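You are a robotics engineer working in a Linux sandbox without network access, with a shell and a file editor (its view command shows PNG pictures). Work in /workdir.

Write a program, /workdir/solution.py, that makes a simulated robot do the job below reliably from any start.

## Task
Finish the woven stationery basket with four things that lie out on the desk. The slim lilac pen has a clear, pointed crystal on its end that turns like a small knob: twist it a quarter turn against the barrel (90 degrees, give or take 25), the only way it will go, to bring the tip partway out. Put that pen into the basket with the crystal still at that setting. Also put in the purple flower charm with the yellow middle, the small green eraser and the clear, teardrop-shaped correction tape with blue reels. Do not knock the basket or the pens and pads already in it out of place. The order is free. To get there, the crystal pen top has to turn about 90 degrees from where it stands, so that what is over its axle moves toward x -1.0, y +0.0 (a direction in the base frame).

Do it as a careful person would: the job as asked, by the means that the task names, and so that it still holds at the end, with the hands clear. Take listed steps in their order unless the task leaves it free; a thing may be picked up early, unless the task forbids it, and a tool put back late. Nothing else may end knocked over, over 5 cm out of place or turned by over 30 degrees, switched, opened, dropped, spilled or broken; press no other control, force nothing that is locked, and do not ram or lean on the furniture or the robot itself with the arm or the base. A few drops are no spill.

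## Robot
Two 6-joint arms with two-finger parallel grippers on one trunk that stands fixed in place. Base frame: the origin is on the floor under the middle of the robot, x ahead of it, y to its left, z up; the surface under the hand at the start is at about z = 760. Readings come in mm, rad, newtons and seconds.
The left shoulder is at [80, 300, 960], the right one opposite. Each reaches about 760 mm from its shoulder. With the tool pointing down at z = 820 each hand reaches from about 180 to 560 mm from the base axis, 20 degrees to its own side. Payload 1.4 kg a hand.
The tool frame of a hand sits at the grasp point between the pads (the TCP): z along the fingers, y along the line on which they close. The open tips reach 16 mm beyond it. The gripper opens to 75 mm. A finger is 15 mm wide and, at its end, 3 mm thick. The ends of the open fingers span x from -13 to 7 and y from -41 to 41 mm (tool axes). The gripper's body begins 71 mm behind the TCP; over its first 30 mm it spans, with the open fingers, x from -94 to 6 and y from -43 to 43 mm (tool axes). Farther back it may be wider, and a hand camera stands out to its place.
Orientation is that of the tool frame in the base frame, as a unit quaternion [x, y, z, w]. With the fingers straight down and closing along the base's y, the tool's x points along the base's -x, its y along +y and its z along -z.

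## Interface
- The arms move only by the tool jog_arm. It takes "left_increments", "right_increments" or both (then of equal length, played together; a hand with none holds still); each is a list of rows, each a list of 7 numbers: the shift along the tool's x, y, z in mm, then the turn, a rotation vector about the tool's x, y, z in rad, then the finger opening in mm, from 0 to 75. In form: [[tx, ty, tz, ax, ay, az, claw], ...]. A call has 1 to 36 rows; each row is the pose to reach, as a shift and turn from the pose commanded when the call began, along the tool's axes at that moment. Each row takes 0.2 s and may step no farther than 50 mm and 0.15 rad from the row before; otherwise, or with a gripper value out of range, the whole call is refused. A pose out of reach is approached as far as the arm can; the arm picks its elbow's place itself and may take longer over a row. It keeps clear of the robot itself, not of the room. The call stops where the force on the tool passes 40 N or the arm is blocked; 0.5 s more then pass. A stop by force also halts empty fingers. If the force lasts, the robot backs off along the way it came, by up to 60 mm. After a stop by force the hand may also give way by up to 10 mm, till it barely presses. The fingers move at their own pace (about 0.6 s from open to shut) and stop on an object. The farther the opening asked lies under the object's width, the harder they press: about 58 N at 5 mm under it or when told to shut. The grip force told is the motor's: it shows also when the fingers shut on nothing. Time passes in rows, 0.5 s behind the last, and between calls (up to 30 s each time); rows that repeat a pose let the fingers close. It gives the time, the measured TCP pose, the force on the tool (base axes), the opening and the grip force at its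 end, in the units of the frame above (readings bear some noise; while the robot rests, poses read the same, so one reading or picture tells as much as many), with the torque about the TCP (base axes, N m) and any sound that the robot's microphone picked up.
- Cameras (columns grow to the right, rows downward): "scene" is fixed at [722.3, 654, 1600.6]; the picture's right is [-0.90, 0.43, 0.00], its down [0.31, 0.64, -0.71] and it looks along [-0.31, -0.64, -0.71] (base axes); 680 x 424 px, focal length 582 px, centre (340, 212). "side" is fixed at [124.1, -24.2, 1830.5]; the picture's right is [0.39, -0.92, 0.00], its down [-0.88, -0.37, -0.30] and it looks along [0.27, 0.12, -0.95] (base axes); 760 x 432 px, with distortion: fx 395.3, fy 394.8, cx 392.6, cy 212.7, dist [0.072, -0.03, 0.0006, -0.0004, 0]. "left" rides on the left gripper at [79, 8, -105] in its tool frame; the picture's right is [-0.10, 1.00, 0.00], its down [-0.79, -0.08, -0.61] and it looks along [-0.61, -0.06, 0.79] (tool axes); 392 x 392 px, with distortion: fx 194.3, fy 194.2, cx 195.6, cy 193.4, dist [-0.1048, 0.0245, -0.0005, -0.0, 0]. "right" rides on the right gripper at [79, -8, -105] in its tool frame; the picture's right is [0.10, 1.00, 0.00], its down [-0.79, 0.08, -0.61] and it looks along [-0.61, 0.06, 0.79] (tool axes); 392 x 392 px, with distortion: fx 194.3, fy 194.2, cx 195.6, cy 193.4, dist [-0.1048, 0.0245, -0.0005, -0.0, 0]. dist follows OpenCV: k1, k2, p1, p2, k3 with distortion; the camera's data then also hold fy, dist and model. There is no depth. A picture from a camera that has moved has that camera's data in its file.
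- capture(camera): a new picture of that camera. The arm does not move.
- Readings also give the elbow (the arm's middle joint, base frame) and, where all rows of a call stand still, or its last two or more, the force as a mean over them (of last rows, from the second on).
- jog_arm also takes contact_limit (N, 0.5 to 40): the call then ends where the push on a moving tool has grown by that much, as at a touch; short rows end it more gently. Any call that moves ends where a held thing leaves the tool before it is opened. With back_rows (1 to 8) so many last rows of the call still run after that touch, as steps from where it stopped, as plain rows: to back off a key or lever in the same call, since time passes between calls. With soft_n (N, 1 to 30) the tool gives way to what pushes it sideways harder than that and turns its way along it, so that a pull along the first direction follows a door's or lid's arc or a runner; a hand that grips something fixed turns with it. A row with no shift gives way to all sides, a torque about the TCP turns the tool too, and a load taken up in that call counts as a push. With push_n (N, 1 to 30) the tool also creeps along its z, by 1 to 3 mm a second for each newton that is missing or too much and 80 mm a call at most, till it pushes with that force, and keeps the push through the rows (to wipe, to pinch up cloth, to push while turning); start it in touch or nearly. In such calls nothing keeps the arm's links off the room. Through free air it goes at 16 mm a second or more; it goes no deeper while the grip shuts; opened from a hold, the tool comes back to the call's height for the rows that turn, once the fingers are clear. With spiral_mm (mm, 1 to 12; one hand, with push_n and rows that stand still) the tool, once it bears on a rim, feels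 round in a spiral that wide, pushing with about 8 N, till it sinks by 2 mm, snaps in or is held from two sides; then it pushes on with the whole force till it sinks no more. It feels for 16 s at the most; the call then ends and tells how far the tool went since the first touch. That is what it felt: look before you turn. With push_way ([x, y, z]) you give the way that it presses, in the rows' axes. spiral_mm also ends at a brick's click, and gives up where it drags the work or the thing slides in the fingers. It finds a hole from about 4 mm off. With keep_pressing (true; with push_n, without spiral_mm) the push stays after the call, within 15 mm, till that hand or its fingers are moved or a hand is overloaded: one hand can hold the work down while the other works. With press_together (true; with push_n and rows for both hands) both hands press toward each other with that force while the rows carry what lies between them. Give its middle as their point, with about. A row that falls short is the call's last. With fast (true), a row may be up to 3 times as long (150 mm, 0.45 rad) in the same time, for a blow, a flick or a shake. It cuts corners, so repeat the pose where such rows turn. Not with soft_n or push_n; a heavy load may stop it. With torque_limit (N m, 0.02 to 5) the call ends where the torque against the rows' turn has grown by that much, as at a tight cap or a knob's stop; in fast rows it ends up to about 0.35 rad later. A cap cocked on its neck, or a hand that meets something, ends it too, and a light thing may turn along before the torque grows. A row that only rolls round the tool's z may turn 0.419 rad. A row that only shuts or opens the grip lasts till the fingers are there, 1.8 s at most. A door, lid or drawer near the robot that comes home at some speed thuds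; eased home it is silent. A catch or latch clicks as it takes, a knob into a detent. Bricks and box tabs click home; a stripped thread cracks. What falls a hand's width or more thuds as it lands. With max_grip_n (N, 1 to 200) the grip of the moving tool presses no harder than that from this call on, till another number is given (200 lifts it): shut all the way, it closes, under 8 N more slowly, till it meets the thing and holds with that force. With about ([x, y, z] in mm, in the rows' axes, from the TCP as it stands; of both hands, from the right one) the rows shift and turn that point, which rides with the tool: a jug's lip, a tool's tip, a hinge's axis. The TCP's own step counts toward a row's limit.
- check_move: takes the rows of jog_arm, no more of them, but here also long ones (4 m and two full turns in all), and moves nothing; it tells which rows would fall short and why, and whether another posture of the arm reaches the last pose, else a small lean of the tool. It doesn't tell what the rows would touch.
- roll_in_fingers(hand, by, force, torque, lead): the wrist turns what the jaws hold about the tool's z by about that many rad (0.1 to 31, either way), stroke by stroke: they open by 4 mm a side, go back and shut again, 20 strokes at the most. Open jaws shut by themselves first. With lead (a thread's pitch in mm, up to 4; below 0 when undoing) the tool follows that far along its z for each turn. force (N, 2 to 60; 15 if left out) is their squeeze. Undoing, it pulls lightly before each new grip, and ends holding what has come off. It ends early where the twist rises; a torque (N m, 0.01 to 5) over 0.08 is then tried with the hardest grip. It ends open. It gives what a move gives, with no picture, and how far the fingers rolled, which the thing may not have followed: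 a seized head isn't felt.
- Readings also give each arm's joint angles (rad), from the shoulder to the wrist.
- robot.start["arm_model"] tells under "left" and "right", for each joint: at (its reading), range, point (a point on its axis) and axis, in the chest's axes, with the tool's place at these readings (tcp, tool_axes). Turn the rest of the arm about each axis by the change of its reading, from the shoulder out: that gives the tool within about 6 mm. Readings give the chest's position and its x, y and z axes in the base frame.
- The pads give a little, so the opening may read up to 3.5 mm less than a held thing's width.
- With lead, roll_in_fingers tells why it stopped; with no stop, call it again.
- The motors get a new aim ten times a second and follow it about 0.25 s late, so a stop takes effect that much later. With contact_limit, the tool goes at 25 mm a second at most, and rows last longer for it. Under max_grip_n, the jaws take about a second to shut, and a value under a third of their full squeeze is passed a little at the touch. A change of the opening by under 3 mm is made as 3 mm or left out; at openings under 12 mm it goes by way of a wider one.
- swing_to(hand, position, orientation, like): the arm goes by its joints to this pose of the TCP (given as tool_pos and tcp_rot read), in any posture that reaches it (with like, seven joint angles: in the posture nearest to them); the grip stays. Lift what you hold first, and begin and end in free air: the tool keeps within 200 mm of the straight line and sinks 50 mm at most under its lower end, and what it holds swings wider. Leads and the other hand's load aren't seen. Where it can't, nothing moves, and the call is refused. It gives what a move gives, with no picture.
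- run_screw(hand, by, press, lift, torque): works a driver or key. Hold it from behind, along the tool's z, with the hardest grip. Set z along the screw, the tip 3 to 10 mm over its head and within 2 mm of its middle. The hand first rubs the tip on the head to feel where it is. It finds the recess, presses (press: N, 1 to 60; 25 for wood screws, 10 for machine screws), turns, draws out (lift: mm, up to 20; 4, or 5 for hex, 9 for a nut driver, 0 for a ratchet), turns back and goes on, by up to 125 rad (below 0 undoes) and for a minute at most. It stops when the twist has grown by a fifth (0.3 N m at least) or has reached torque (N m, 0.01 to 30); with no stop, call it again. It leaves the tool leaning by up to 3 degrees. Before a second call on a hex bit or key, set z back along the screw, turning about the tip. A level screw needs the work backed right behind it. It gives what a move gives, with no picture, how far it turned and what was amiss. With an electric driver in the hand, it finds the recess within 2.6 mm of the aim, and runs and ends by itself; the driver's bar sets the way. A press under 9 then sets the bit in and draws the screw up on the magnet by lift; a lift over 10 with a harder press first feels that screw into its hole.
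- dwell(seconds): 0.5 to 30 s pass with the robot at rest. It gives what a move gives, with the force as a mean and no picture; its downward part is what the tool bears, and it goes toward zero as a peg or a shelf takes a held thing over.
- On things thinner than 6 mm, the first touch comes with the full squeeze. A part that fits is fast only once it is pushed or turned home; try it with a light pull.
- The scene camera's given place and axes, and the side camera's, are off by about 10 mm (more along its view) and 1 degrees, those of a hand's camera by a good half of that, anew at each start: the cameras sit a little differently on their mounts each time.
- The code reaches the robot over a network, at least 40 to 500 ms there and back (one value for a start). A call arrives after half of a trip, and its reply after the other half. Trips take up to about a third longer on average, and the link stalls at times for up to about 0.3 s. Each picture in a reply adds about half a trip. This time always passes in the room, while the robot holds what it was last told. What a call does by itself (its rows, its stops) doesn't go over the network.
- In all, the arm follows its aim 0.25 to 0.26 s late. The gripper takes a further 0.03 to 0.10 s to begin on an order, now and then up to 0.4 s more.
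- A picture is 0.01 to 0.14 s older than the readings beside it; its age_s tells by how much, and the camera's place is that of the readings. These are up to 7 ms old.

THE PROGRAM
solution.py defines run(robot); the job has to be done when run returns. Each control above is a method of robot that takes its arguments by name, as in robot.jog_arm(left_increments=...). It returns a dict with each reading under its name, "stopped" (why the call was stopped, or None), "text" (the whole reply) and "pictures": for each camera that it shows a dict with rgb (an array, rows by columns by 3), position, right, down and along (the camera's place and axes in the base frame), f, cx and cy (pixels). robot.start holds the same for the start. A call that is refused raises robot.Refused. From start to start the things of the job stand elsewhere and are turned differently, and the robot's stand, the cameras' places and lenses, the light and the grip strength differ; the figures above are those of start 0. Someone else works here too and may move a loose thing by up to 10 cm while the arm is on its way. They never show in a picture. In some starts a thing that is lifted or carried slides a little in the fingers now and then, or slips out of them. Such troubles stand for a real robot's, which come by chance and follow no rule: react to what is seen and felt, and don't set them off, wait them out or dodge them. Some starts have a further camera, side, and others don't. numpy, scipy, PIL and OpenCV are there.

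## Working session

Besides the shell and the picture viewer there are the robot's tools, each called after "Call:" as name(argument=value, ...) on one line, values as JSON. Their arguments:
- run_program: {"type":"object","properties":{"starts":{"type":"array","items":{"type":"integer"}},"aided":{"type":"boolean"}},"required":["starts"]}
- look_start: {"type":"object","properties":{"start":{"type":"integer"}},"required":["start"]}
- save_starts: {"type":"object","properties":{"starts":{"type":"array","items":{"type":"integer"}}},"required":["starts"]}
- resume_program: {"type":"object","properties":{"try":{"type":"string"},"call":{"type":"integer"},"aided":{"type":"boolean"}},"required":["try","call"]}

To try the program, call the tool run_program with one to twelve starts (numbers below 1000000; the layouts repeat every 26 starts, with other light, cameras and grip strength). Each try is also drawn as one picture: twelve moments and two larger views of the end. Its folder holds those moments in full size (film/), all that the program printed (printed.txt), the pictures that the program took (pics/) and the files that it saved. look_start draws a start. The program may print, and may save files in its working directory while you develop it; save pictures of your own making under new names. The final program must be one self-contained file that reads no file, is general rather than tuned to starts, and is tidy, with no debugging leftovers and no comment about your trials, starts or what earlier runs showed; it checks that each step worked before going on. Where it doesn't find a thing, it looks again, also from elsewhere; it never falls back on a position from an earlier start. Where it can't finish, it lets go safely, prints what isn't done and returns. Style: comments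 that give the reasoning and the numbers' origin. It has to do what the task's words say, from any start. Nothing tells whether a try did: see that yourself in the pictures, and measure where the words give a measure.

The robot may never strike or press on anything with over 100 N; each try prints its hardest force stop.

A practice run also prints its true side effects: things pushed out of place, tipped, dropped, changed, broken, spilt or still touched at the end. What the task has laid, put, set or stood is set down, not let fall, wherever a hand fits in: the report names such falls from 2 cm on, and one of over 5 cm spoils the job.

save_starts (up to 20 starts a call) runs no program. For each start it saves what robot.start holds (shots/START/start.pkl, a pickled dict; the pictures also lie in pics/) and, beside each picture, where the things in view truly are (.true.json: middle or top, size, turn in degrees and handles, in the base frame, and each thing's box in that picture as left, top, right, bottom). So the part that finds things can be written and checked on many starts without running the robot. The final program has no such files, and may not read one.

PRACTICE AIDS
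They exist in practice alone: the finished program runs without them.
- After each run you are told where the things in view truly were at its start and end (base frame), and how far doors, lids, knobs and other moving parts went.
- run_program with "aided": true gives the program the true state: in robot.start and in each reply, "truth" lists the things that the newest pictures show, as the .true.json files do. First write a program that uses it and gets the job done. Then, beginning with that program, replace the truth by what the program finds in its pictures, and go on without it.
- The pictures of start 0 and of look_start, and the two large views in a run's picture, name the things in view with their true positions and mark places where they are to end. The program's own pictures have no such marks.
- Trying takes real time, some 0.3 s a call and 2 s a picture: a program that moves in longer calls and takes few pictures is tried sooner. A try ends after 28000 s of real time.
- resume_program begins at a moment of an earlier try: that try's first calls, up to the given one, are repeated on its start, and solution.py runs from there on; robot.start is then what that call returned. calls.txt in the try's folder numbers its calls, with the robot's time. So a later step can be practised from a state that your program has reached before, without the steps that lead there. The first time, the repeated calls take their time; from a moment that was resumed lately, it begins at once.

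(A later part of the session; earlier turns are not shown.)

Call:
run_program(starts=[0,1,17,25], aided=true)

```text
start 0: the program ran to its end; ended at 712 s after 415 calls; force stops 0; side effects: none; picture: runs/014_start0/film.png
truly, at the start (base frame, mm): lilac crystal pen middle [330.0, -23.0, 764.0], turned 0.0 degrees; crystal pen top middle [331.0, -111.0, 766.0], turned to 0.0 degrees (shut 0.0, open 180.0); woven basket middle [683.0, 45.0, 809.0], turned -90.0 degrees; flower charm middle [303.0, 321.0, 766.0], turned -164.0 degrees; marbled eraser middle [233.0, 302.0, 765.0], turned -163.0 degrees; correction tape middle [397.0, -177.0, 766.0], turned -134.0 degrees; correction tape takeup reel middle [398.0, -179.0, 765.0], turned to 0.0 degrees (shut 0.0, open 360.0); correction tape supply reel middle [385.0, -166.0, 765.0], turned to 0.0 degrees (shut 0.0, open 360.0); floral pocket mirror middle [541.0, 205.0, 765.0], turned -130.0 degrees; order pad middle [585.0, 390.0, 764.0], turned -86.0 degrees; grey floral bag clip lever middle [570.0, 118.0, 781.0], turned to -0.0 degrees (shut 0.0, open 20.0); grey floral bag clip middle [572.0, 120.0, 775.0], turned -55.0 degrees; lemon print bag clip lever middle [577.0, 82.0, 781.0], turned to -0.0 degrees (shut 0.0, open 20.0); pink flower magnet middle [638.0, 148.0, 783.0], turned -90.0 degrees; lemon print bag clip middle [580.0, 83.0, 775.0], turned -69.0 degrees; cream note card middle [540.0, 540.0, 761.0], turned -90.0 degrees
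truly, at the end (base frame, mm): lilac crystal pen middle [646.0, 118.0, 782.0], turned 134.0 degrees; crystal pen top middle [583.0, 57.0, 783.0], turned to 94.1 degrees (shut 0.0, open 180.0); woven basket middle [683.0, 45.0, 809.0], turned -90.0 degrees; flower charm middle [643.0, 62.0, 781.0], turned 165.0 degrees; marbled eraser middle [230.0, 301.0, 765.0], turned -159.0 degrees; correction tape middle [652.0, 9.0, 782.0], turned -121.0 degrees; order pad middle [585.0, 390.0, 764.0], turned -86.0 degrees; cream note card middle [540.0, 540.0, 761.0], turned -90.0 degrees; floral pocket mirror middle [541.0, 205.0, 765.0], turned -130.0 degrees; blue card offcut middle [610.0, -570.0, 760.0], turned -28.0 degrees; green note card middle [640.0, 540.0, 761.0], turned -90.0 degrees; paper flower middle [590.0, 635.0, 760.0], turned -80.0 degrees; grey floral bag clip lever middle [569.0, 119.0, 781.0], turned to -0.0 degrees (shut 0.0, open 20.0); box lid middle [570.0, -710.0, 857.0], turned -90.0 degrees; grey floral bag clip middle [571.0, 121.0, 775.0], turned -57.0 degrees; gift box middle [570.0, -710.0, 808.0], turned -90.0 degrees
truly, parts that move: crystal pen top turns from 0 (shut) to 180 (open) degrees: 0 at the start, 0 to 94.1 on the way, 94.1 at the end; correction tape takeup reel turns from 0 (shut) to 360 (open) degrees: 0 at the start, -0.1 to 0 on the way, -0.1 at the end; correction tape supply reel turns from 0 (shut) to 360 (open) degrees: 0 at the start, -0.8 to 0 on the way, -0.8 at the end; grey floral bag clip lever turns from 0 (shut) to 20 (open) degrees: -0 at the start, -0 to -0 on the way, -0 at the end; lemon print bag clip lever turns from 0 (shut) to 20 (open) degrees: -0 at the start, -0 to -0 on the way, -0 at the end; label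 maker power key slides from 0 (shut) to 2 (open) mm: -0 at the start, -0 to -0 on the way, -0 at the end; biscuit clip lever turns from 0 (shut) to 16 (open) degrees: -0 at the start, -0 to -0 on the way, -0 at the end; ink pad lid turns from 0 (shut) to 178 (open) degrees: -0 at the start, -0 to -0 on the way, -0 at the end
uched [231.  296.8 789. ] [ 2.8 -1.8 28.9]
gripped 0.0 [230.2 297.2 788.1]
Trying again: the fingers did not close properly on the eraser.
search eraser left 0.05 [237.4 312.3 760. ]
look eraser 85 0.05 off [ -7.1 -11.7 101.8]
look eraser 22 0.04 off [ 1.5 -3.7 38.5]
look eraser 22 0.04 off [ 0.9 -0.1 38.4]
touched [231.6 298.  789.2] [ 2.7 -2.4 29.1]
gripped 0.0 [230.3 298.  788. ]
Trying again: the fingers did not close properly on the eraser.
search eraser left 0.05 [237.5 312.1 760. ]
look eraser 85 0.05 off [ -7.  -11.6 100.1]
look eraser 22 0.04 off [ 1.1 -3.1 38.5]
look eraser 22 0.04 off [ 0.6  0.2 38. ]
touched [229.8 297.9 788.5] [ 1.4 -1.2 28.5]
gripped 0.0 [228.2 298.3 786.9]
Trying again: the fingers did not close properly on the eraser.
search pen right 0.49 [338.2 -59.7 760. ]
search pen right 0.06 [336.4 -27.2 760. ]
look pen 85 0.05 off [-22.9 -10.7  92.3]
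look pen 22 0.08 off [ 0.  -2.3 34.7]
touched [326.8 -52.3 779.2] [ 2.5 -3.9 19.2]
gripped 6.2 [330.4 -53.3 778.9]
lifted 6.2 [324.6 -44.1 802.5] #340 true [331. -15. 787.] in tool [28.4  7.8 16.2] 
presented left -1.0 grip 58.00734522434297 #343 true [345.  86. 824.] in tool [20.8  2.4 12.4] 
   residuals [0.6491671875830914, 0.9770532872510413, 0.3925189958484704]
pen at [ 3.4 11.   0.9] [-0.1  2.8  1.3] vs true [-4.8  0.9 -2.3]
   residuals [1.137313121919099, 0.6921197523449724, 0.8093438866427703]
pen at [-3.2  2.1  0.7] [-1.1  0.1 -0.1] vs true [-6.1  4.4 -2.7]
before (array([333.8,  44.6, 923.4]), array([-0.1, -0.4,  0.9]), 0.3)
closed 10.6 (array([333.8,  44.6, 923.4]), array([-0.1, -0.4,  0.9]), 0.4)
twisted 23 10.6 (array([335. ,  46.6, 922.4]), array([-0.1, -0.4,  0.9]), 22.9)
twisted 46 10.5 (array([335.9,  47.5, 922.3]), array([-0.1, -0.4,  0.9]), 46.9)
twisted 70 10.5 (array([335.8,  47.4, 921.3]), array([-0.1, -0.4,  0.9]), 70.5)
twisted 93 10.5 (array([335.8,  47.4, 921.3]), array([-0.1, -0.4,  0.9]), 94.0)
drop pen left [-40.  45.   0.] 11 [-21.5  74.9  16.3  66.1 -10.9  94.3]
low [652.4  79.  826.2] [ 3.8 -2.  16.4] #386 true [664.  95. 804.] in tool [22.5 -6.8 18.2] 
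touched [656.6  77.5 807.9] [10.9 -4.6 10.2] #387 true [669.  93. 787.] in tool [22.3 -5.8 17.4] 
PLACED pen left planned 11 moved [-24.  26.  -5.] rel [-37.  73. -27.]
Not done: the eraser is not in the basket.
MOVED [('lemon print bag clip lever', 4, 0), ('lemon print bag clip', 6, 7), ('floral click pen', 11, -1), ('teal highlighter', 9, 0), ('teal highlighter cap', 9, 0), ('floral pen button', 10, 0)]

start 1: the program ran to its end; ended at 1274 s after 874 calls; force stops 0; side effects: flower charm was let fall 2 cm into its place; picture: runs/014_start1/film.png
truly, at the start (base frame, mm): lilac crystal pen middle [380.0, -123.0, 764.0], turned 0.0 degrees; crystal pen top middle [381.0, -211.0, 766.0], turned to 0.0 degrees (shut 0.0, open 180.0); woven basket middle [733.0, -55.0, 809.0], turned -90.0 degrees; flower charm middle [346.0, 139.0, 766.0], turned -50.0 degrees; marbled eraser middle [368.0, 222.0, 765.0], turned -150.0 degrees; correction tape middle [378.0, -339.0, 766.0], turned 71.0 degrees; correction tape takeup reel middle [376.0, -338.0, 765.0], turned to -0.0 degrees (shut 0.0, open 360.0); correction tape supply reel middle [394.0, -345.0, 765.0], turned to -0.0 degrees (shut 0.0, open 360.0); order pad middle [635.0, 290.0, 764.0], turned -86.0 degrees; cream note card middle [590.0, 440.0, 761.0], turned -90.0 degrees; floral pocket mirror middle [591.0, 105.0, 765.0], turned -130.0 degrees; long marker cap middle [621.0, -118.0, 775.0], turned 83.0 degrees; white pencil middle [675.0, -113.0, 774.0], turned 83.0 degrees; green note card middle [690.0, 440.0, 761.0], turned -90.0 degrees; black twin marker middle [686.0, -126.0, 775.0], turned 83.0 degrees; paper flower middle [640.0, 535.0, 760.0], turned -80.0 degrees
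truly, at the end (base frame, mm): lilac crystal pen middle [380.0, -123.0, 764.0], turned 0.0 degrees; crystal pen top middle [381.0, -211.0, 766.0], turned to 0.0 degrees (shut 0.0, open 180.0); woven basket middle [733.0, -55.0, 809.0], turned -90.0 degrees; flower charm middle [714.0, -27.0, 776.0], turned 143.0 degrees; marbled eraser middle [724.0, -42.0, 787.0], turned 144.0 degrees; correction tape middle [671.0, -23.0, 781.0], turned 31.0 degrees; cream note card middle [590.0, 440.0, 761.0], turned -90.0 degrees; order pad middle [635.0, 290.0, 764.0], turned -86.0 degrees; ink pad lid middle [584.0, 630.0, 775.0], turned to -0.0 degrees (shut 0.0, open 178.0); paper flower middle [640.0, 535.0, 760.0], turned -80.0 degrees; ink pad middle [584.0, 630.0, 767.0], turned -90.0 degrees; green note card middle [690.0, 440.0, 761.0], turned -90.0 degrees; floral pocket mirror middle [591.0, 105.0, 765.0], turned -130.0 degrees; long marker cap middle [621.0, -118.0, 775.0], turned 83.0 degrees
truly, parts that move: crystal pen top turns from 0 (shut) to 180 (open) degrees: 0 at the start, 0 to 0 on the way, 0 at the end; correction tape takeup reel turns from 0 (shut) to 360 (open) degrees: -0 at the start, -0 to -0 on the way, -0 at the end; correction tape supply reel turns from 0 (shut) to 360 (open) degrees: -0 at the start, -0 to -0 on the way, -0 at the end; ink pad lid turns from 0 (shut) to 178 (open) degrees: -0 at the start, -0 to -0 on the way, -0 at the end; grey floral bag clip lever turns from 0 (shut) to 20 (open) degrees: -0 at the start, -0 to -0 on the way, -0 at the end; lemon print bag clip lever turns from 0 (shut) to 20 (open) degrees: -0 at the start, -0 to -0 on the way, -0 at the end; floral pen button slides from 0 (shut) to 5 (open) mm: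 -0 at the start, -0 to -0 on the way, -0 at the end; rainbow pocket notebook cover turns from 0 (shut) to 175 (open) degrees: -0 at the start, -0 to -0 on the way, -0 at the end
en is not to be seen on the desk.
search pen right 1.62 [ 387.3 -190.1  760. ]
search pen right 0.04 [ 385.5 -130.7  760. ]
search pen right 0.06 [ 383.9 -126.9  760. ]
search pen right 0.1 [ 381.3 -125.9  760. ]
search pen right 1.04 [ 380.3 -184.3  760. ]
search pen right 0.14 [ 383.4 -138.4  760. ]
search pen right 0.32 [ 385.2 -148.7  760. ]
search pen right 1.68 [ 384.9 -183.   760. ]
Trying again: the pen is not to be seen on the desk.
search pen right 1.66 [ 387.7 -190.   760. ]
search pen right 0.04 [ 385.7 -131.5  760. ]
search pen right 0.06 [ 383.8 -127.3  760. ]
search pen right 0.1 [ 380.8 -126.1  760. ]
search pen right 1.05 [ 380.4 -184.3  760. ]
search pen right 0.13 [ 382.5 -137.6  760. ]
search pen right 0.3 [ 385. -148.  760.]
search pen right 1.62 [ 383.6 -183.3  760. ]
Trying again: the pen is not to be seen on the desk.
search pen right 1.63 [ 387.1 -190.1  760. ]
search pen right 0.05 [ 385.4 -131.1  760. ]
search pen right 0.06 [ 383.9 -126.7  760. ]
search pen right 0.1 [ 380.9 -126.4  760. ]
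search pen right 1.05 [ 379.7 -184.7  760. ]
search pen right 0.14 [ 382.2 -138.3  760. ]
search pen right 0.31 [ 384.9 -147.9  760. ]
search pen right 1.58 [ 385.1 -183.3  760. ]
Trying again: the pen is not to be seen on the desk.
search pen right 1.68 [ 387.5 -190.1  760. ]
search pen right 0.04 [ 385.5 -130.8  760. ]
search pen right 0.06 [ 383.7 -126.7  760. ]
search pen right 0.1 [ 380.9 -126.3  760. ]
search pen right 1.08 [ 379.3 -184.6  760. ]
search pen right 0.14 [ 382.6 -137.7  760. ]
search pen right 0.32 [ 384.7 -149.8  760. ]
search pen right 1.66 [ 386.1 -183.6  760. ]
Trying again: the pen is not to be seen on the desk.
search pen right 1.61 [ 387.1 -189.2  760. ]
search pen right 0.04 [ 385.4 -130.8  760. ]
search pen right 0.07 [ 384.1 -127.4  760. ]
search pen right 0.1 [ 381.1 -126.4  760. ]
search pen right 1.06 [ 379.9 -184.4  760. ]
search pen right 0.14 [ 382.5 -137.2  760. ]
search pen right 0.31 [ 385.1 -148.6  760. ]
search pen right 1.59 [ 385.1 -182.9  760. ]
Trying again: the pen is not to be seen on the desk.
left out pen right 0.02 [ 385.7 -129.8  760. ]
left out pen right 0.04 [ 383.6 -125.3  760. ]
Not done: the pen is not in the basket.
Not done: the crystal is not at a quarter turn.
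MOVED [('pink flower magnet', 3, 1), ('yellow flower magnet', 3, 1), ('lemon print bag clip lever', 4, 0), ('lemon print bag clip', 5, 3), ('floral click pen', 5, 0), ('mint sticky note pad', 3, 1), ('floral pen button', 5, 0)]

start 17: the program ran to its end; ended at 1424 s after 834 calls; force stops 8, the hardest at 40 N; side effects: flower charm was dropped, not set down; flower charm was let fall 16 cm into its place; picture: runs/014_start17/film.png
truly, at the start (base frame, mm): lilac crystal pen middle [380.0, -123.0, 764.0], turned 0.0 degrees; crystal pen top middle [381.0, -211.0, 766.0], turned to 0.0 degrees (shut 0.0, open 180.0); woven basket middle [733.0, -55.0, 809.0], turned -90.0 degrees; flower charm middle [355.0, 181.0, 766.0], turned -50.0 degrees; marbled eraser middle [502.0, 289.0, 765.0], turned -82.0 degrees; correction tape middle [531.0, -329.0, 766.0], turned 94.0 degrees; correction tape takeup reel middle [529.0, -329.0, 765.0], turned to -0.0 degrees (shut 0.0, open 360.0); correction tape supply reel middle [548.0, -328.0, 765.0], turned to -0.0 degrees (shut 0.0, open 360.0); order pad middle [635.0, 290.0, 764.0], turned -86.0 degrees; cream note card middle [590.0, 440.0, 761.0], turned -90.0 degrees; floral pocket mirror middle [591.0, 105.0, 765.0], turned -130.0 degrees; long marker cap middle [621.0, -118.0, 775.0], turned 83.0 degrees; green note card middle [690.0, 440.0, 761.0], turned -90.0 degrees; white pencil middle [675.0, -113.0, 774.0], turned 83.0 degrees; black twin marker middle [686.0, -126.0, 775.0], turned 83.0 degrees; paper flower middle [640.0, 535.0, 760.0], turned -80.0 degrees
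truly, at the end (base frame, mm): lilac crystal pen middle [753.0, -67.0, 776.0], turned 13.0 degrees; crystal pen top middle [732.0, 18.0, 784.0], turned to 93.1 degrees (shut 0.0, open 180.0); woven basket middle [733.0, -55.0, 809.0], turned -90.0 degrees; flower charm middle [335.0, 393.0, 766.0], turned 67.0 degrees; marbled eraser middle [493.0, 262.0, 765.0], turned -60.0 degrees; correction tape middle [698.0, -37.0, 782.0], turned 34.0 degrees; cream note card middle [590.0, 440.0, 761.0], turned -90.0 degrees; order pad middle [635.0, 290.0, 764.0], turned -86.0 degrees; green note card middle [690.0, 440.0, 761.0], turned -90.0 degrees; floral pocket mirror middle [591.0, 105.0, 765.0], turned -130.0 degrees; long marker cap middle [621.0, -118.0, 775.0], turned 83.0 degrees
truly, parts that move: crystal pen top turns from 0 (shut) to 180 (open) degrees: 0 at the start, 0 to 93.1 on the way, 93.1 at the end; correction tape takeup reel turns from 0 (shut) to 360 (open) degrees: -0 at the start, -0 to 0.5 on the way, 0.5 at the end; correction tape supply reel turns from 0 (shut) to 360 (open) degrees: -0 at the start, -0 to 2.1 on the way, 2.1 at the end; ink pad lid turns from 0 (shut) to 178 (open) degrees: -0 at the start, -0 to -0 on the way, -0 at the end; grey floral bag clip lever turns from 0 (shut) to 20 (open) degrees: -0 at the start, -0 to -0 on the way, -0 at the end; lemon print bag clip lever turns from 0 (shut) to 20 (open) degrees: -0 at the start, -0 to -0 on the way, -0 at the end; rainbow pocket notebook cover turns from 0 (shut) to 175 (open) degrees: -0 at the start, -0 to -0 on the way, -0 at the end; blue pocket notebook cover turns from 0 (shut) to 175 (open) degrees: -0 at the start, -0 to -0 on the way, -0 at the end
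off [ -2.  -22.2  75.2]
look eraser 22 0.06 off [ 8.4  3.  33.8]
look eraser 22 0.06 off [ 7.8  6.4 35.1]
look eraser 22 0.06 off [ 6.5  7.  34.1]
look eraser 22 0.06 off [ 5.4  6.1 34. ]
look eraser 22 0.06 off [ 6.6  5.3 34.7]
look eraser 22 0.06 off [ 8.   5.3 35.5]
look eraser 22 0.06 off [ 8.2  5.5 35.3]
Trying again: the hand does not come to rest over the eraser.
search pen right 1.15 [ 360.4 -185.1  760. ]
search pen right 0.09 [ 369.4 -137.7  760. ]
look pen 85 0.05 off [-10.9 -15.1 105.2]
look pen 22 0.02 off [-0.3  1.  37.7]
touched [ 389.4 -120.6  778.1] [ 3.1  5.9 18. ]
gripped 6.2 [ 390.9 -120.5  778.1]
lifted 6.2 [ 383.8 -125.9  807.2] #739 true [ 381. -128.  793.] in tool [ 1.8  2.9 14.2] 
presented right 1.0 grip 37.24002819685836 #742 true [409. -84. 843.] in tool [-4.5  4.5  5.1] 
   residuals [3.352754612893624, 0.27243931910438246, 3.1001740290721735]
pen at [ 11.4 -29.8   3.7] [-1.3 -0.2 -0.1] vs true [-20.   -5.3   0.4]
   residuals [3.3356259194739035, 2.253096435597845, 1.5635335111553064]
pen at [-3.8  3.9  2.8] [ 0.3  0.7 -0.3] vs true [-15.9  -8.7  -5. ]
before (array([402.8, -40.1, 939.3]), array([-0.1,  0.4,  0.9]), -0.0)
closed 9.4 (array([401.6, -40.1, 939.2]), array([-0.1,  0.4,  0.9]), 0.3)
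twisted 23 9.4 (array([400.6, -39.2, 942.3]), array([-0.1,  0.4,  0.9]), 23.0)
twisted 46 9.4 (array([401.7, -38.2, 942.3]), array([-0.1,  0.4,  0.9]), 46.3)
twisted 70 9.4 (array([402.9, -38.1, 943.2]), array([-0.1,  0.4,  0.9]), 69.7)
twisted 93 9.4 (array([404. , -37.9, 942.2]), array([-0.1,  0.4,  0.9]), 93.1)
drop pen right [10. 15.  0.] 19 [15.3 84.9 18.  20.1  2.6 98.3]
low [755.7 -55.8 828.5] [ 0.5  0.3 11.5] #794 true [766. -63. 816.] in tool [-11.1  -5.1  12.8] 
touched [757.6 -55.4 796.3] [ 5.3  1.5 -6.4] #795 true [768. -62. 784.] in tool [-10.6  -5.   12.9] 
PLACED pen right planned 19 moved [-16.  -5.  -8.] rel [ 20. -12. -33.]
left out eraser left 0.12 [491.5 286.6 760. ]
left out charm left 0.18 [339.8 414.1 760. ]
left out tape left 0.15 [352.8 379.2 760. ]
left out eraser left 0.12 [507.3 268.  760. ]
left out charm left 0.03 [346.5 402.4 760. ]
left out eraser left 0.06 [515.3 257.1 760. ]
Not done: the charm is not in the basket.
Not done: the eraser is not in the basket.
Not done: the tape is not in the basket.
MOVED [('beaded pen', 4, 0), ('teal highlighter', 13, -6), ('giant paper clip', 8, -4), ('floral click pen', 2, 0), ('floral washi tape', 3, 0), ('teal highlighter cap', 16, -6), ('floral pen button', 2, 0)]

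start 25: the program ran to its end; ended at 1184 s after 823 calls; force stops 0; side effects: none; picture: runs/014_start25/film.png
truly, at the start (base frame, mm): lilac crystal pen middle [330.0, -73.0, 764.0], turned 0.0 degrees; crystal pen top middle [331.0, -161.0, 766.0], turned to 0.0 degrees (shut 0.0, open 180.0); woven basket middle [683.0, -5.0, 809.0], turned -90.0 degrees; flower charm middle [382.0, 51.0, 766.0], turned -18.0 degrees; marbled eraser middle [527.0, 236.0, 765.0], turned 106.0 degrees; correction tape middle [278.0, -331.0, 766.0], turned 152.0 degrees; correction tape supply reel middle [285.0, -316.0, 765.0], turned to -0.0 degrees (shut 0.0, open 360.0); correction tape takeup reel middle [276.0, -333.0, 765.0], turned to 0.0 degrees (shut 0.0, open 360.0); order pad middle [585.0, 340.0, 764.0], turned -86.0 degrees; floral pocket mirror middle [541.0, 155.0, 765.0], turned -130.0 degrees; cream note card middle [540.0, 490.0, 761.0], turned -90.0 degrees; long marker cap middle [571.0, -68.0, 775.0], turned 83.0 degrees; grey floral bag clip lever middle [570.0, 68.0, 781.0], turned to -0.0 degrees (shut 0.0, open 20.0); grey floral bag clip middle [572.0, 70.0, 775.0], turned -55.0 degrees; empty tape core middle [700.0, -300.0, 767.0], turned -90.0 degrees; green note card middle [640.0, 490.0, 761.0], turned -90.0 degrees
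truly, at the end (base frame, mm): lilac crystal pen middle [330.0, -73.0, 764.0], turned 0.0 degrees; crystal pen top middle [331.0, -161.0, 766.0], turned to 0.0 degrees (shut 0.0, open 180.0); woven basket middle [683.0, -5.0, 809.0], turned -90.0 degrees; flower charm middle [661.0, 26.0, 776.0], turned -5.0 degrees; marbled eraser middle [630.0, 16.0, 781.0], turned 166.0 degrees; correction tape middle [662.0, 55.0, 787.0], turned 12.0 degrees; cream note card middle [540.0, 490.0, 761.0], turned -90.0 degrees; order pad middle [585.0, 340.0, 764.0], turned -86.0 degrees; paper flower middle [590.0, 585.0, 760.0], turned -80.0 degrees; green note card middle [640.0, 490.0, 761.0], turned -90.0 degrees; floral pocket mirror middle [541.0, 155.0, 765.0], turned -130.0 degrees; ink pad lid middle [534.0, 680.0, 775.0], turned to -0.0 degrees (shut 0.0, open 178.0); ink pad middle [534.0, 680.0, 767.0], turned -90.0 degrees; blue card offcut middle [610.0, -620.0, 760.0], turned -28.0 degrees; empty tape core middle [700.0, -300.0, 767.0], turned -90.0 degrees; label maker power key middle [737.0, -442.0, 801.0], slid to -0.0 (shut 0.0, open 2.0)
truly, parts that move: crystal pen top turns from 0 (shut) to 180 (open) degrees: 0 at the start, 0 to 0 on the way, 0 at the end; correction tape supply reel turns from 0 (shut) to 360 (open) degrees: -0 at the start, -0 to 0.1 on the way, 0.1 at the end; correction tape takeup reel turns from 0 (shut) to 360 (open) degrees: 0 at the start, 0 to 0 on the way, 0 at the end; grey floral bag clip lever turns from 0 (shut) to 20 (open) degrees: -0 at the start, -0 to -0 on the way, -0 at the end; ink pad lid turns from 0 (shut) to 178 (open) degrees: -0 at the start, -0 to -0 on the way, -0 at the end; lemon print bag clip lever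 turns from 0 (shut) to 20 (open) degrees: -0 at the start, -0 to -0 on the way, -0 at the end; biscuit clip lever turns from 0 (shut) to 16 (open) degrees: -0 at the start, -0 to -0 on the way, -0 at the end; rainbow pocket notebook cover turns from 0 (shut) to 175 (open) degrees: -0 at the start, -0 to -0 on the way, -0 at the end
 0.05 [332.7 -67.7 760. ]
search pen right 0.08 [328.  -65.1 760. ]
search pen left 0.17 [323.6 -64.  760. ]
search pen right 0.14 [335.  -84.8 760. ]
search pen right 0.15 [334.6 -70.  760. ]
search pen right 0.15 [330.8 -63.9 760. ]
search pen left 0.98 [313.9 -24.5 760. ]
search pen left 0.09 [328.4 -66.  760. ]
Trying again: the pen is not to be seen on the desk.
search pen right 0.22 [335.3 -87.7 760. ]
search pen right 0.06 [332.8 -68.2 760. ]
search pen right 0.09 [328.3 -65.7 760. ]
search pen left 0.17 [323.7 -64.8 760. ]
search pen right 0.14 [334.6 -83.1 760. ]
search pen right 0.16 [334.6 -70.4 760. ]
search pen right 0.16 [331.3 -64.8 760. ]
search pen left 1.03 [313.9 -24.4 760. ]
search pen left 0.08 [327.8 -66.4 760. ]
Trying again: the pen is not to be seen on the desk.
search pen right 0.19 [335.3 -87.8 760. ]
search pen right 0.05 [332.6 -68.1 760. ]
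search pen right 0.09 [328.  -65.1 760. ]
search pen left 0.17 [323.6 -65.5 760. ]
search pen right 0.14 [334.4 -84.4 760. ]
search pen right 0.16 [334.4 -70.  760. ]
search pen right 0.15 [330.5 -64.9 760. ]
search pen left 0.99 [313.4 -23.1 760. ]
search pen left 0.08 [328.5 -65.4 760. ]
Trying again: the pen is not to be seen on the desk.
search pen right 0.21 [335.5 -87.8 760. ]
search pen right 0.06 [332.9 -68.4 760. ]
search pen right 0.09 [328.3 -65.9 760. ]
search pen left 0.17 [324.6 -64.8 760. ]
search pen right 0.14 [334.9 -83.9 760. ]
search pen right 0.16 [334.6 -70.2 760. ]
search pen right 0.15 [330.7 -63.7 760. ]
search pen left 0.86 [314.4 -21.1 760. ]
search pen left 0.08 [328.3 -65.5 760. ]
Trying again: the pen is not to be seen on the desk.
search pen right 0.23 [335.1 -90.  760. ]
search pen right 0.05 [333.3 -68.2 760. ]
search pen right 0.09 [328.3 -65.3 760. ]
search pen left 0.17 [323.9 -65.9 760. ]
search pen right 0.15 [334.6 -85.  760. ]
search pen right 0.15 [334.5 -69.7 760. ]
search pen right 0.16 [331.1 -64.7 760. ]
search pen left 0.95 [313.9 -23.  760. ]
search pen left 0.09 [328.2 -66.3 760. ]
Trying again: the pen is not to be seen on the desk.
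left out pen left 0.16 [325.3 -64.2 760. ]
left out pen right 0.03 [333.2 -68.5 760. ]
left out pen right 0.07 [328.1 -64.8 760. ]
Not done: the pen is not in the basket.
Not done: the crystal is not at a quarter turn.
MOVED [('pink flower magnet', 4, 1), ('yellow flower magnet', 4, 1), ('lemon print bag clip lever', 7, 0), ('mint sticky note pad', 4, 1), ('lemon print bag clip', 8, 5), ('floral click pen', 3, 0)]
```

```bash
cd /workdir; for s in 0 1 17 25; do echo == $s; grep -vE "^(search|left out)" runs/014_start$s/printed.txt | cut -c1-150 | head -$([ $s = 17 ] && echo 75 || echo 48); done
```

```text
== 0
left shift [ 2.8 -4.5 -6.5] 0.63 [array([711.5,  39. , 828. ]), array([698. ,  43.5, 828. ]), array([687.5,  30. , 828. ])]
right shift [ 1.5 -2.7 -1. ] 0.7 [array([695.,  39., 828.]), array([695.,  39., 828.]), array([698.,  39., 828.])]
basket [688.5  34.  828. ] [array([672.5,  24. , 828. ]), array([698.,  39., 828.]), array([695.,  39., 828.])] true [683.  45. 809.]
look charm 85 0.02 off [-5.4 -8.9 99.7]
look charm 22 0.17 off [-62.2   5.6  36.9]
look charm 85 0.01 off [-8.4  0.4 97. ]
look charm 22 0.03 off [-0.1 -3.5 37.7]
look charm 22 0.03 off [-0.4  0.2 37.1]
touched [310.7 256.5 779. ] [-0.2 -0.6 19. ]
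gripped 46.2 [309.  256.8 777.8]
lifted 46.2 [305.8 257.9 817.9] #43 true [309. 259. 806.] in tool [ 0.6  3.5 11.9] 
drop charm left [-60.  15.   0.] 17 [-25.1  74.8  14.5  67.5  -9.4  80.9]
low [628.1  48.5 816.3] [-0.3 -2.4 -0.1] #49 true [629.  50. 799.] in tool [ 5.4 -6.2 15.3] 
touched [628.   49.4 802.3] [ 2.3 -2.7 -2.2] #50 true [630.  52. 787.] in tool [ 6.3 -4.7 13.5] 
PLACED charm left planned 17 moved [ 1.  0. -4.] rel [-52.   7. -26.]
look tape 85 0.07 off [ 32.    6.2 106. ]
look tape 85 0.01 off [  2.    0.5 103.1]
look tape 22 0.07 off [ 3.1 -1.5 38.5]
look tape 22 0.06 off [-0.4  0.7 37.2]
touched [ 387.2 -163.7  775. ] [ 1.1 -2.  15. ]
gripped 29.5 [ 387.7 -163.5  774.9]
lifted 29.5 [ 381.1 -165.2  806.1] #75 true [ 380. -167.  796.] in tool [-0.7 -1.8 10.1] 
drop tape right [-60. -15.   0.] 18 [25.3 76.4 15.5 55.2  1.5 67.8]
low [625.8  18.8 816.9] [-0.6  1.1  0.3] #80 true [629.  16. 802.] in tool [-1.3 -8.  13.2] 
touched [632.8  25.2 803.9] [ 9.1  8.8 -0.2] #81 true [636.  23. 790.] in tool [-1.1 -7.7 12.1] 
PLACED tape right planned 18 moved [ 1. -3. -6.] rel [-45. -25. -25.]
look eraser 85 0.05 off [ -7.5 -11.  100.9]
look eraser 22 0.05 off [ 1.5 -3.6 38.8]
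look eraser 22 0.04 off [-0.2  0.8 36.8]
touched [233.1 299.4 787.2] [ 1.4 -1.5 27.2]
gripped 0.0 [232.  299.4 786.4]
Trying again: the fingers did not close properly on the eraser.
look eraser 85 0.05 off [ -7.1 -11.7 100.9]
look eraser 22 0.05 off [ 1.6 -3.4 38. ]
look eraser 22 0.04 off [ 0.4 -0.1 38.4]
touched [231.5 297.7 789. ] [ 2.3 -2.7 29. ]
gripped 0.0 [230.2 298.1 787.5]
Trying again: the fingers did not close properly on the eraser.
look eraser 85 0.05 off [ -7.7 -11.5 101.1]
look eraser 22 0.05 off [ 1.1 -3.  38.2]
look eraser 22 0.04 off [ 0.6  0.4 38.3]
touched [231.7 297.8 788.6] [ 2.8 -2.7 28.5]
gripped 0.0 [230.  297.9 787.5]
Trying again: the fingers did not close properly on the eraser.
look eraser 85 0.05 off [ -7.9 -11.9 101.1]
look eraser 22 0.05 off [ 1.6 -3.4 37.6]
look eraser 22 0.04 off [ 1.  -0.3 38.1]
touched [231.  296.8 789. ] [ 2.8 -1.8 28.9]
== 1
left shift [-3.8 -9.6  4.5] 0.66 [array([741.5, -54. , 828. ]), array([737. , -49.5, 828. ]), array([741.5, -49.5, 828. ])]
right shift [ 1.   2.9 10.6] 0.84 [array([743., -63., 828.]), array([746., -63., 828.]), array([788. , -40.5, 828. ])]
basket [745.  -60.5 828. ] [array([747.5, -69. , 828. ]), array([741.5, -49.5, 828. ]), array([746., -63., 828.])] true [733. -55. 809.]
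look charm 85 0.02 off [  9.9   8.4 105.3]
look charm 22 0.02 off [ 1.6 -3.8 37.2]
look charm 22 0.04 off [-1.6  1.1 37.9]
touched [346.7 151.3 779.2] [-2.9 -5.  19. ]
gripped 44.4 [346.  150.7 779.1]
Trying again: a pose is out of the right arm's reach.
look charm 85 0.04 off [10.3  7.  80.6]
look charm 22 0.08 off [-1.  -2.7 26.7]
touched [349.3 148.2 779.9] [-1.3 -4.2 19.9]
gripped 44.4 [351.6 151.4 779.2]
Trying again: a pose is out of the right arm's reach.
Trying again: a pose is out of the right arm's reach.
look charm 85 0.03 off [ -7.3  -5.5 107.2]
look charm 22 0.03 off [-7.5 -1.8 37.4]
touched [352.8 143.1 780.4] [-4.8 -2.1 19.9]
gripped 45.9 [356.2 146.6 779.6]
lifted 45.9 [348.4 137.8 797.6] #99 true [351. 129. 784.] in tool [-11.2  -1.1  11.9] 
drop charm right [-50.  30.   0.] 25 [17.  79.9 14.5 45.5  9.3 89.1]
low [698.6 -31.8 845.1] [ 6.5  1.3 21.7] #105 true [703. -34. 831.] in tool [-5.3 -7.2 12. ] 
touched [700.2 -30.8 808.6] [10.8  3.1 -1.6] #106 true [706. -33. 795.] in tool [-5.9 -6.  12.3] 
PLACED charm right planned 25 moved [  8.   3. -21.] rel [-19.  24. -33.]
look tape 85 0.07 off [  0.7   7.7 104.4]
look tape 22 0.1 off [ 1.1  0.2 39. ]
touched [ 394.2 -346.5  775.4] [ 0.8  0.2 15.4]
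gripped 29.4 [ 393.4 -348.7  774.8]
lifted 29.4 [ 388.2 -347.6  807.5] #126 true [ 387. -346.  798.] in tool [1.6 1.1 9.5] 
drop tape right [-60.  15.   0.] 19 [18.3 77.5 15.9 49.5  0.6 79.2]
low [682.8 -43.6 817.3] [ 0.7  3.  -0.9] #132 true [686. -46. 803.] in tool [-2.1 -7.6 12.6] 
touched [687.5 -35.1 803.5] [ 8.2 12.4 -1.7] #133 true [690. -33. 790.] in tool [ 2.  -6.3 12.2] 
PLACED tape right planned 19 moved [ 5.  3. -3.] rel [-38.  24. -22.]
look eraser 85 0.05 off [ 13.   -1.7 104. ]
look eraser 22 0.06 off [ 2.1  2.  38.8]
touched [363.9 221.4 775.7] [ 2.6  2.1 15.7]
gripped 24.9 [359.4 219.1 775.2]
lifted 24.9 [356.6 221.9 810.2] #153 true [359. 220. 800.] in tool [-3.1  0.8 10.1] 
drop eraser left [-30.  30.   0.] 44 [-27.9  81.8  12.5  33.3  -9.4  87.2]
low [710.1 -28.4 852.8] [-1.  -1.8 11. ] #159 true [715. -36. 849.] in tool [-3.   1.3  9.3] 
touched [710.  -28.4 814.7] [  1.1  -3.  -13. ] #160 true [715. -36. 811.] in tool [-2.9  1.5  9.3] 
PLACED eraser left planned 44 moved [ 10.  -6. -21.] rel [ -9.  13. -22.]
look pen 85 0.0 off [ -6.8   4.2 102.4]
look pen 22 None off None
Trying again: the pen is not where it was seen.
look pen 85 0.02 off [ -6.5   1.2 101.7]
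look pen 22 None off None
Trying again: the pen is not where it was seen.
== 17
left shift [ 2.5 -2.8 10.2] 0.61 [None, array([756.5, -70.5, 828. ]), array([764., -81., 828.])]
right shift [ 2.4 -1.2 -9.3] 0.52 [array([749., -60., 828.]), array([749., -51., 828.]), None]
basket [750.2 -69.2 828. ] [array([741.5, -76.5, 828. ]), array([760.2, -75.8, 828. ]), array([749. , -55.5, 828. ])] true [733. -55. 809.]
look charm 85 0.01 off [-16.5  -2.7 105.2]
look charm 22 0.01 off [-2.6 -5.4 37.7]
look charm 22 0.02 off [-1.9  0.7 37.4]
touched [360.  169.8 780. ] [ 1.7 -3.8 19.9]
gripped 45.2 [361.8 169.7 779.3]
lifted 45.2 [352.9 174.9 812.6] #41 true [351. 188. 799.] in tool [13.2 -0.8 13.7] 
drop charm left [-20.  45.   0.] 56 [-26.4  82.5  11.5  29.8 -11.5  87.6]
   [stopped] 44 stopped in row 2 (left hand): the force on the tool passed its limit at 40 N (the readings are from after the stop); the commanded pos
Trying again: stopped in row 2 (left hand): the force on the tool passed its limit at 40 N (the readings are from after the stop); the commanded pose 
look charm 85 0.01 off [-17.7  -5.3  84. ]
look charm 22 0.01 off [-3.8 -5.  35.6]
look charm 22 0.01 off [-0.7 -6.1 36.6]
look charm 22 0.02 off [ 0.8 -6.2 36.2]
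look charm 22 0.01 off [ 1.  -9.2 38. ]
look charm 22 0.01 off [ 0.6 -9.1 38. ]
look charm 22 0.01 off [ 0.5 -5.3 36.1]
look charm 22 0.01 off [ 0.2 -7.4 37. ]
Trying again: the hand does not come to rest over the charm.
look charm 85 0.01 off [-15.5  -2.1 103.1]
look charm 22 0.01 off [-5.7 -2.1 37.8]
look charm 22 0.02 off [-1.4 -0.1 37.6]
touched [363.7 169.6 782. ] [-1.1 -5.5 21.9]
gripped 46.0 [366.9 168.3 781. ]
lifted 46.0 [358.8 173.3 814.3] #125 true [358. 182. 799.] in tool [ 7.3 -4.7 15.3] 
drop charm left [-20.  45.   0.] 56 [-26.4  82.5  11.5  29.8 -11.5  87.6]
   [stopped] 131 stopped in row 5 (left hand): the force on the tool passed its limit at 40 N (the readings are from after the stop); the commanded po
Trying again: stopped in row 5 (left hand): the force on the tool passed its limit at 40 N (the readings are from after the stop); the commanded pose 
look charm 85 0.02 off [-18.7   7.9  88.1]
look charm 22 0.0 off [-4.5 -9.7 39.1]
look charm 22 0.01 off [ 0.1 -3.  38.5]
touched [367.8 163.1 782. ] [ 0.3 -7.3 21.8]
gripped 45.6 [371.4 161.2 781.1]
lifted 45.6 [359.9 168.6 813.1] #165 true [359. 179. 798.] in tool [ 8.7 -5.7 15.1] 
drop charm left [-20.  45.   0.] 56 [-26.4  82.5  11.5  29.8 -11.5  87.6]
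   [stopped] 169 stopped in row 2 (left hand): the force on the tool passed its limit at 40 N (the readings are from after the stop); the commanded po
Trying again: stopped in row 2 (left hand): the force on the tool passed its limit at 40 N (the readings are from after the stop); the commanded pose 
look charm 85 0.0 off [-16.    9.9  84.4]
look charm 22 0.0 off [ -3.7 -10.6  37.5]
look charm 22 0.01 off [ 1.4 -6.3 38.5]
look charm 22 0.01 off [ 1.3 -6.6 38.5]
look charm 22 0.01 off [ 1.5 -6.7 38.2]
look charm 22 0.0 off [ 2.4 -5.  37.5]
look charm 22 0.01 off [ 0.9 -4.2 37.4]
look charm 22 0.01 off [-0.7 -4.4 37.4]
Trying again: the hand does not come to rest over the charm.
look charm 85 0.03 off [-16.8   7.2 104.2]
look charm 22 0.01 off [-6.1 -5.1 38.5]
look charm 22 0.01 off [-1.  -0.2 36.8]
touched [364.5 163.5 782.1] [ 0.1 -0.6 22.1]
gripped 45.6 [368.8 161.1 781.1]
lifted 45.6 [359.  167.6 813.2] #247 true [359. 178. 798.] in tool [ 9.4 -3.9 15.3] 
drop charm left [-20.  45.   0.] 56 [-26.4  82.5  11.5  29.8 -11.5  87.6]
   [stopped] 253 stopped in row 5 (left hand): the force on the tool passed its limit at 40 N (the readings are from after the stop); the commanded po
Trying again: stopped in row 5 (left hand): the force on the tool passed its limit at 40 N (the readings are from after the stop); the commanded pose 
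look tape 85 0.11 off [ -2.6  -2.6 104.4]
look tape 22 0.07 off [ 2.3  1.  37.1]
touched [ 550.6 -328.1  778.3] [ 6.2  1.1 17.4]
gripped 30.0 [ 550.6 -330.8  777.7]
lifted 30.0 [ 543.5 -329.9  799.4] #274 true [ 539. -330.  787.] in tool [ 6.5 -0.5 11.5] 
drop tape right [-60.  15.   0.] 19 [17.5 78.9 13.  51.   0.6 79.2]
low [697.4 -60.3 905.3] [10.  -5.  87.1] #280 true [703. -59. 892.] in tool [ 0.7 -5.4 13.4] 
touched [697.5 -60.2 905.4] [ 13.   -4.  100.2] #281 true [703. -59. 892.] in tool [ 0.7 -5.6 13.4] 
Trying again: the tape does not get down into the basket.
Trying again: there is no room above the grasp.
Trying again: it found no way there; nothing moved.
Trying again: it found no way there; nothing moved.
Trying again: it found no way there; nothing moved.
Trying again: it found no way there; nothing moved.
look eraser 85 0.05 off [-15.8 -34.6  95.9]
look eraser 85 0.04 off [-13.6 -17.7  96.7]
look eraser 22 0.06 off [-1.  -2.1 36.1]
touched [509.8 288.3 774.8] [ 5.7  0.3 14.7]
== 25
left shift [ -5.2  -6.3 -10.9] 0.6 [array([665.,   3., 828.]), array([689.,   3., 828.]), array([696.5,   0. , 828. ])]
right shift [-0.1 -4.   6.7] 0.72 [array([692. ,  -1.5, 828. ]), array([693.5,   0. , 828. ]), array([695.,   6., 828.])]
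basket [690.5  -2.5 828. ] [array([689. , -10.5, 828. ]), array([689.,   3., 828.]), array([693.5,   0. , 828. ])] true [683.  -5. 809.]
look charm 85 0.05 off [ 11.6  20.1 102.7]
look charm 22 0.08 off [ 2.   3.5 37.3]
look charm 22 0.07 off [ 1.2  0.5 37.7]
touched [392.3  58.  777.1] [ 0.9 -2.7 17.1]
gripped 46.5 [388.4  60.7 776.2]
lifted 46.5 [386.8  62.5 803.7] #38 true [379.  54. 793.] in tool [-11.3  -2.1  10.7] 
drop charm left [-50.  30.   0.] 20 [-27.7  74.8  16.4  60.2  -4.8  78.7]
low [641.3  28.  827.7] [ 2.  -1.1  8.7] #44 true [635.  20. 824.] in tool [-8.9 -5.3  3.1] 
touched [645.5  26.4 800.9] [ 8.8 -4.1 -5.8] #45 true [641.  17. 797.] in tool [-9.5 -3.7  4.4] 
PLACED charm left planned 20 moved [  7.   3. -20.] rel [-34.  25. -33.]
look tape 85 0.14 off [ -6.7   6.9 100.8]
look tape 22 0.02 off [ 2.   1.  38.9]
touched [ 286.2 -314.7  783.5] [ 1.9  1.  23.5]
gripped 29.4 [ 285.5 -314.7  781.4]
lifted 29.4 [ 281.3 -315.   822.8] #65 true [ 281. -316.  807.] in tool [ 0.9 -0.4 15.8] 
drop tape right [-50.  30.   0.] 16 [ 26.   78.   14.1  58.9  -0.3 110.6]
low [641.6  30.7 818.2] [2.8 3.9 2.8] #71 true [648.  27. 794.] in tool [-8.8 -6.3 22.9] 
touched [649.4  35.  816.2] [13.3  9.6 13.6] #72 true [658.  32. 794.] in tool [-8.6 -4.4 22. ] 
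PLACED tape right planned 16 moved [ 7.  6. -6.] rel [-18.  43. -21.]
look eraser 85 0.04 off [-17.2   2.6 106.2]
look eraser 22 0.04 off [-1.9 -0.6 38.3]
touched [520.1 237.4 776.3] [-0.6 -1.5 16.3]
gripped 24.8 [518.4 240.5 776.1]
lifted 24.8 [514.5 239.9 798.3] #93 true [520. 242. 786.] in tool [-6.2 -0.2 12.2] 
drop eraser left [-70.  15.   0.] 14 [-26.1  76.1  13.1  68.   10.5 -93.4]
low [618.4  11.4 813.8] [-0.6  0.2  0.3] #99 true [619.  17. 809.] in tool [-4.8  3.4  4.5] 
touched [624.5   8.3 791. ] [  8.2  -4.2 -10.3] #100 true [627.  12. 787.] in tool [-3.7  1.   4.6] 
PLACED eraser left planned 14 moved [ 2.  4. -6.] rel [-53.  21. -28.]
look pen 85 0.01 off [  0.3   5.1 103.1]
look pen 22 0.03 off [45.5  1.7 38.4]
look pen 85 0.04 off [-42.2  -2.2  97.7]
look pen 85 0.0 off [  0.1   0.8 102.4]
look pen 22 None off None
Trying again: the pen is not where it was seen.
look pen 85 0.01 off [ -1.7   3.3 102.4]
look pen 22 None off None
Trying again: the pen is not where it was seen.
look pen 85 0.01 off [ -1.3   6.2 103.4]
look pen 22 None off None
Trying again: the pen is not where it was seen.
Trying again: the pen is not to be seen on the desk.
Trying again: the pen is not to be seen on the desk.
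Trying again: the pen is not to be seen on the desk.
Trying again: the pen is not to be seen on the desk.
Trying again: the pen is not to be seen on the desk.
```

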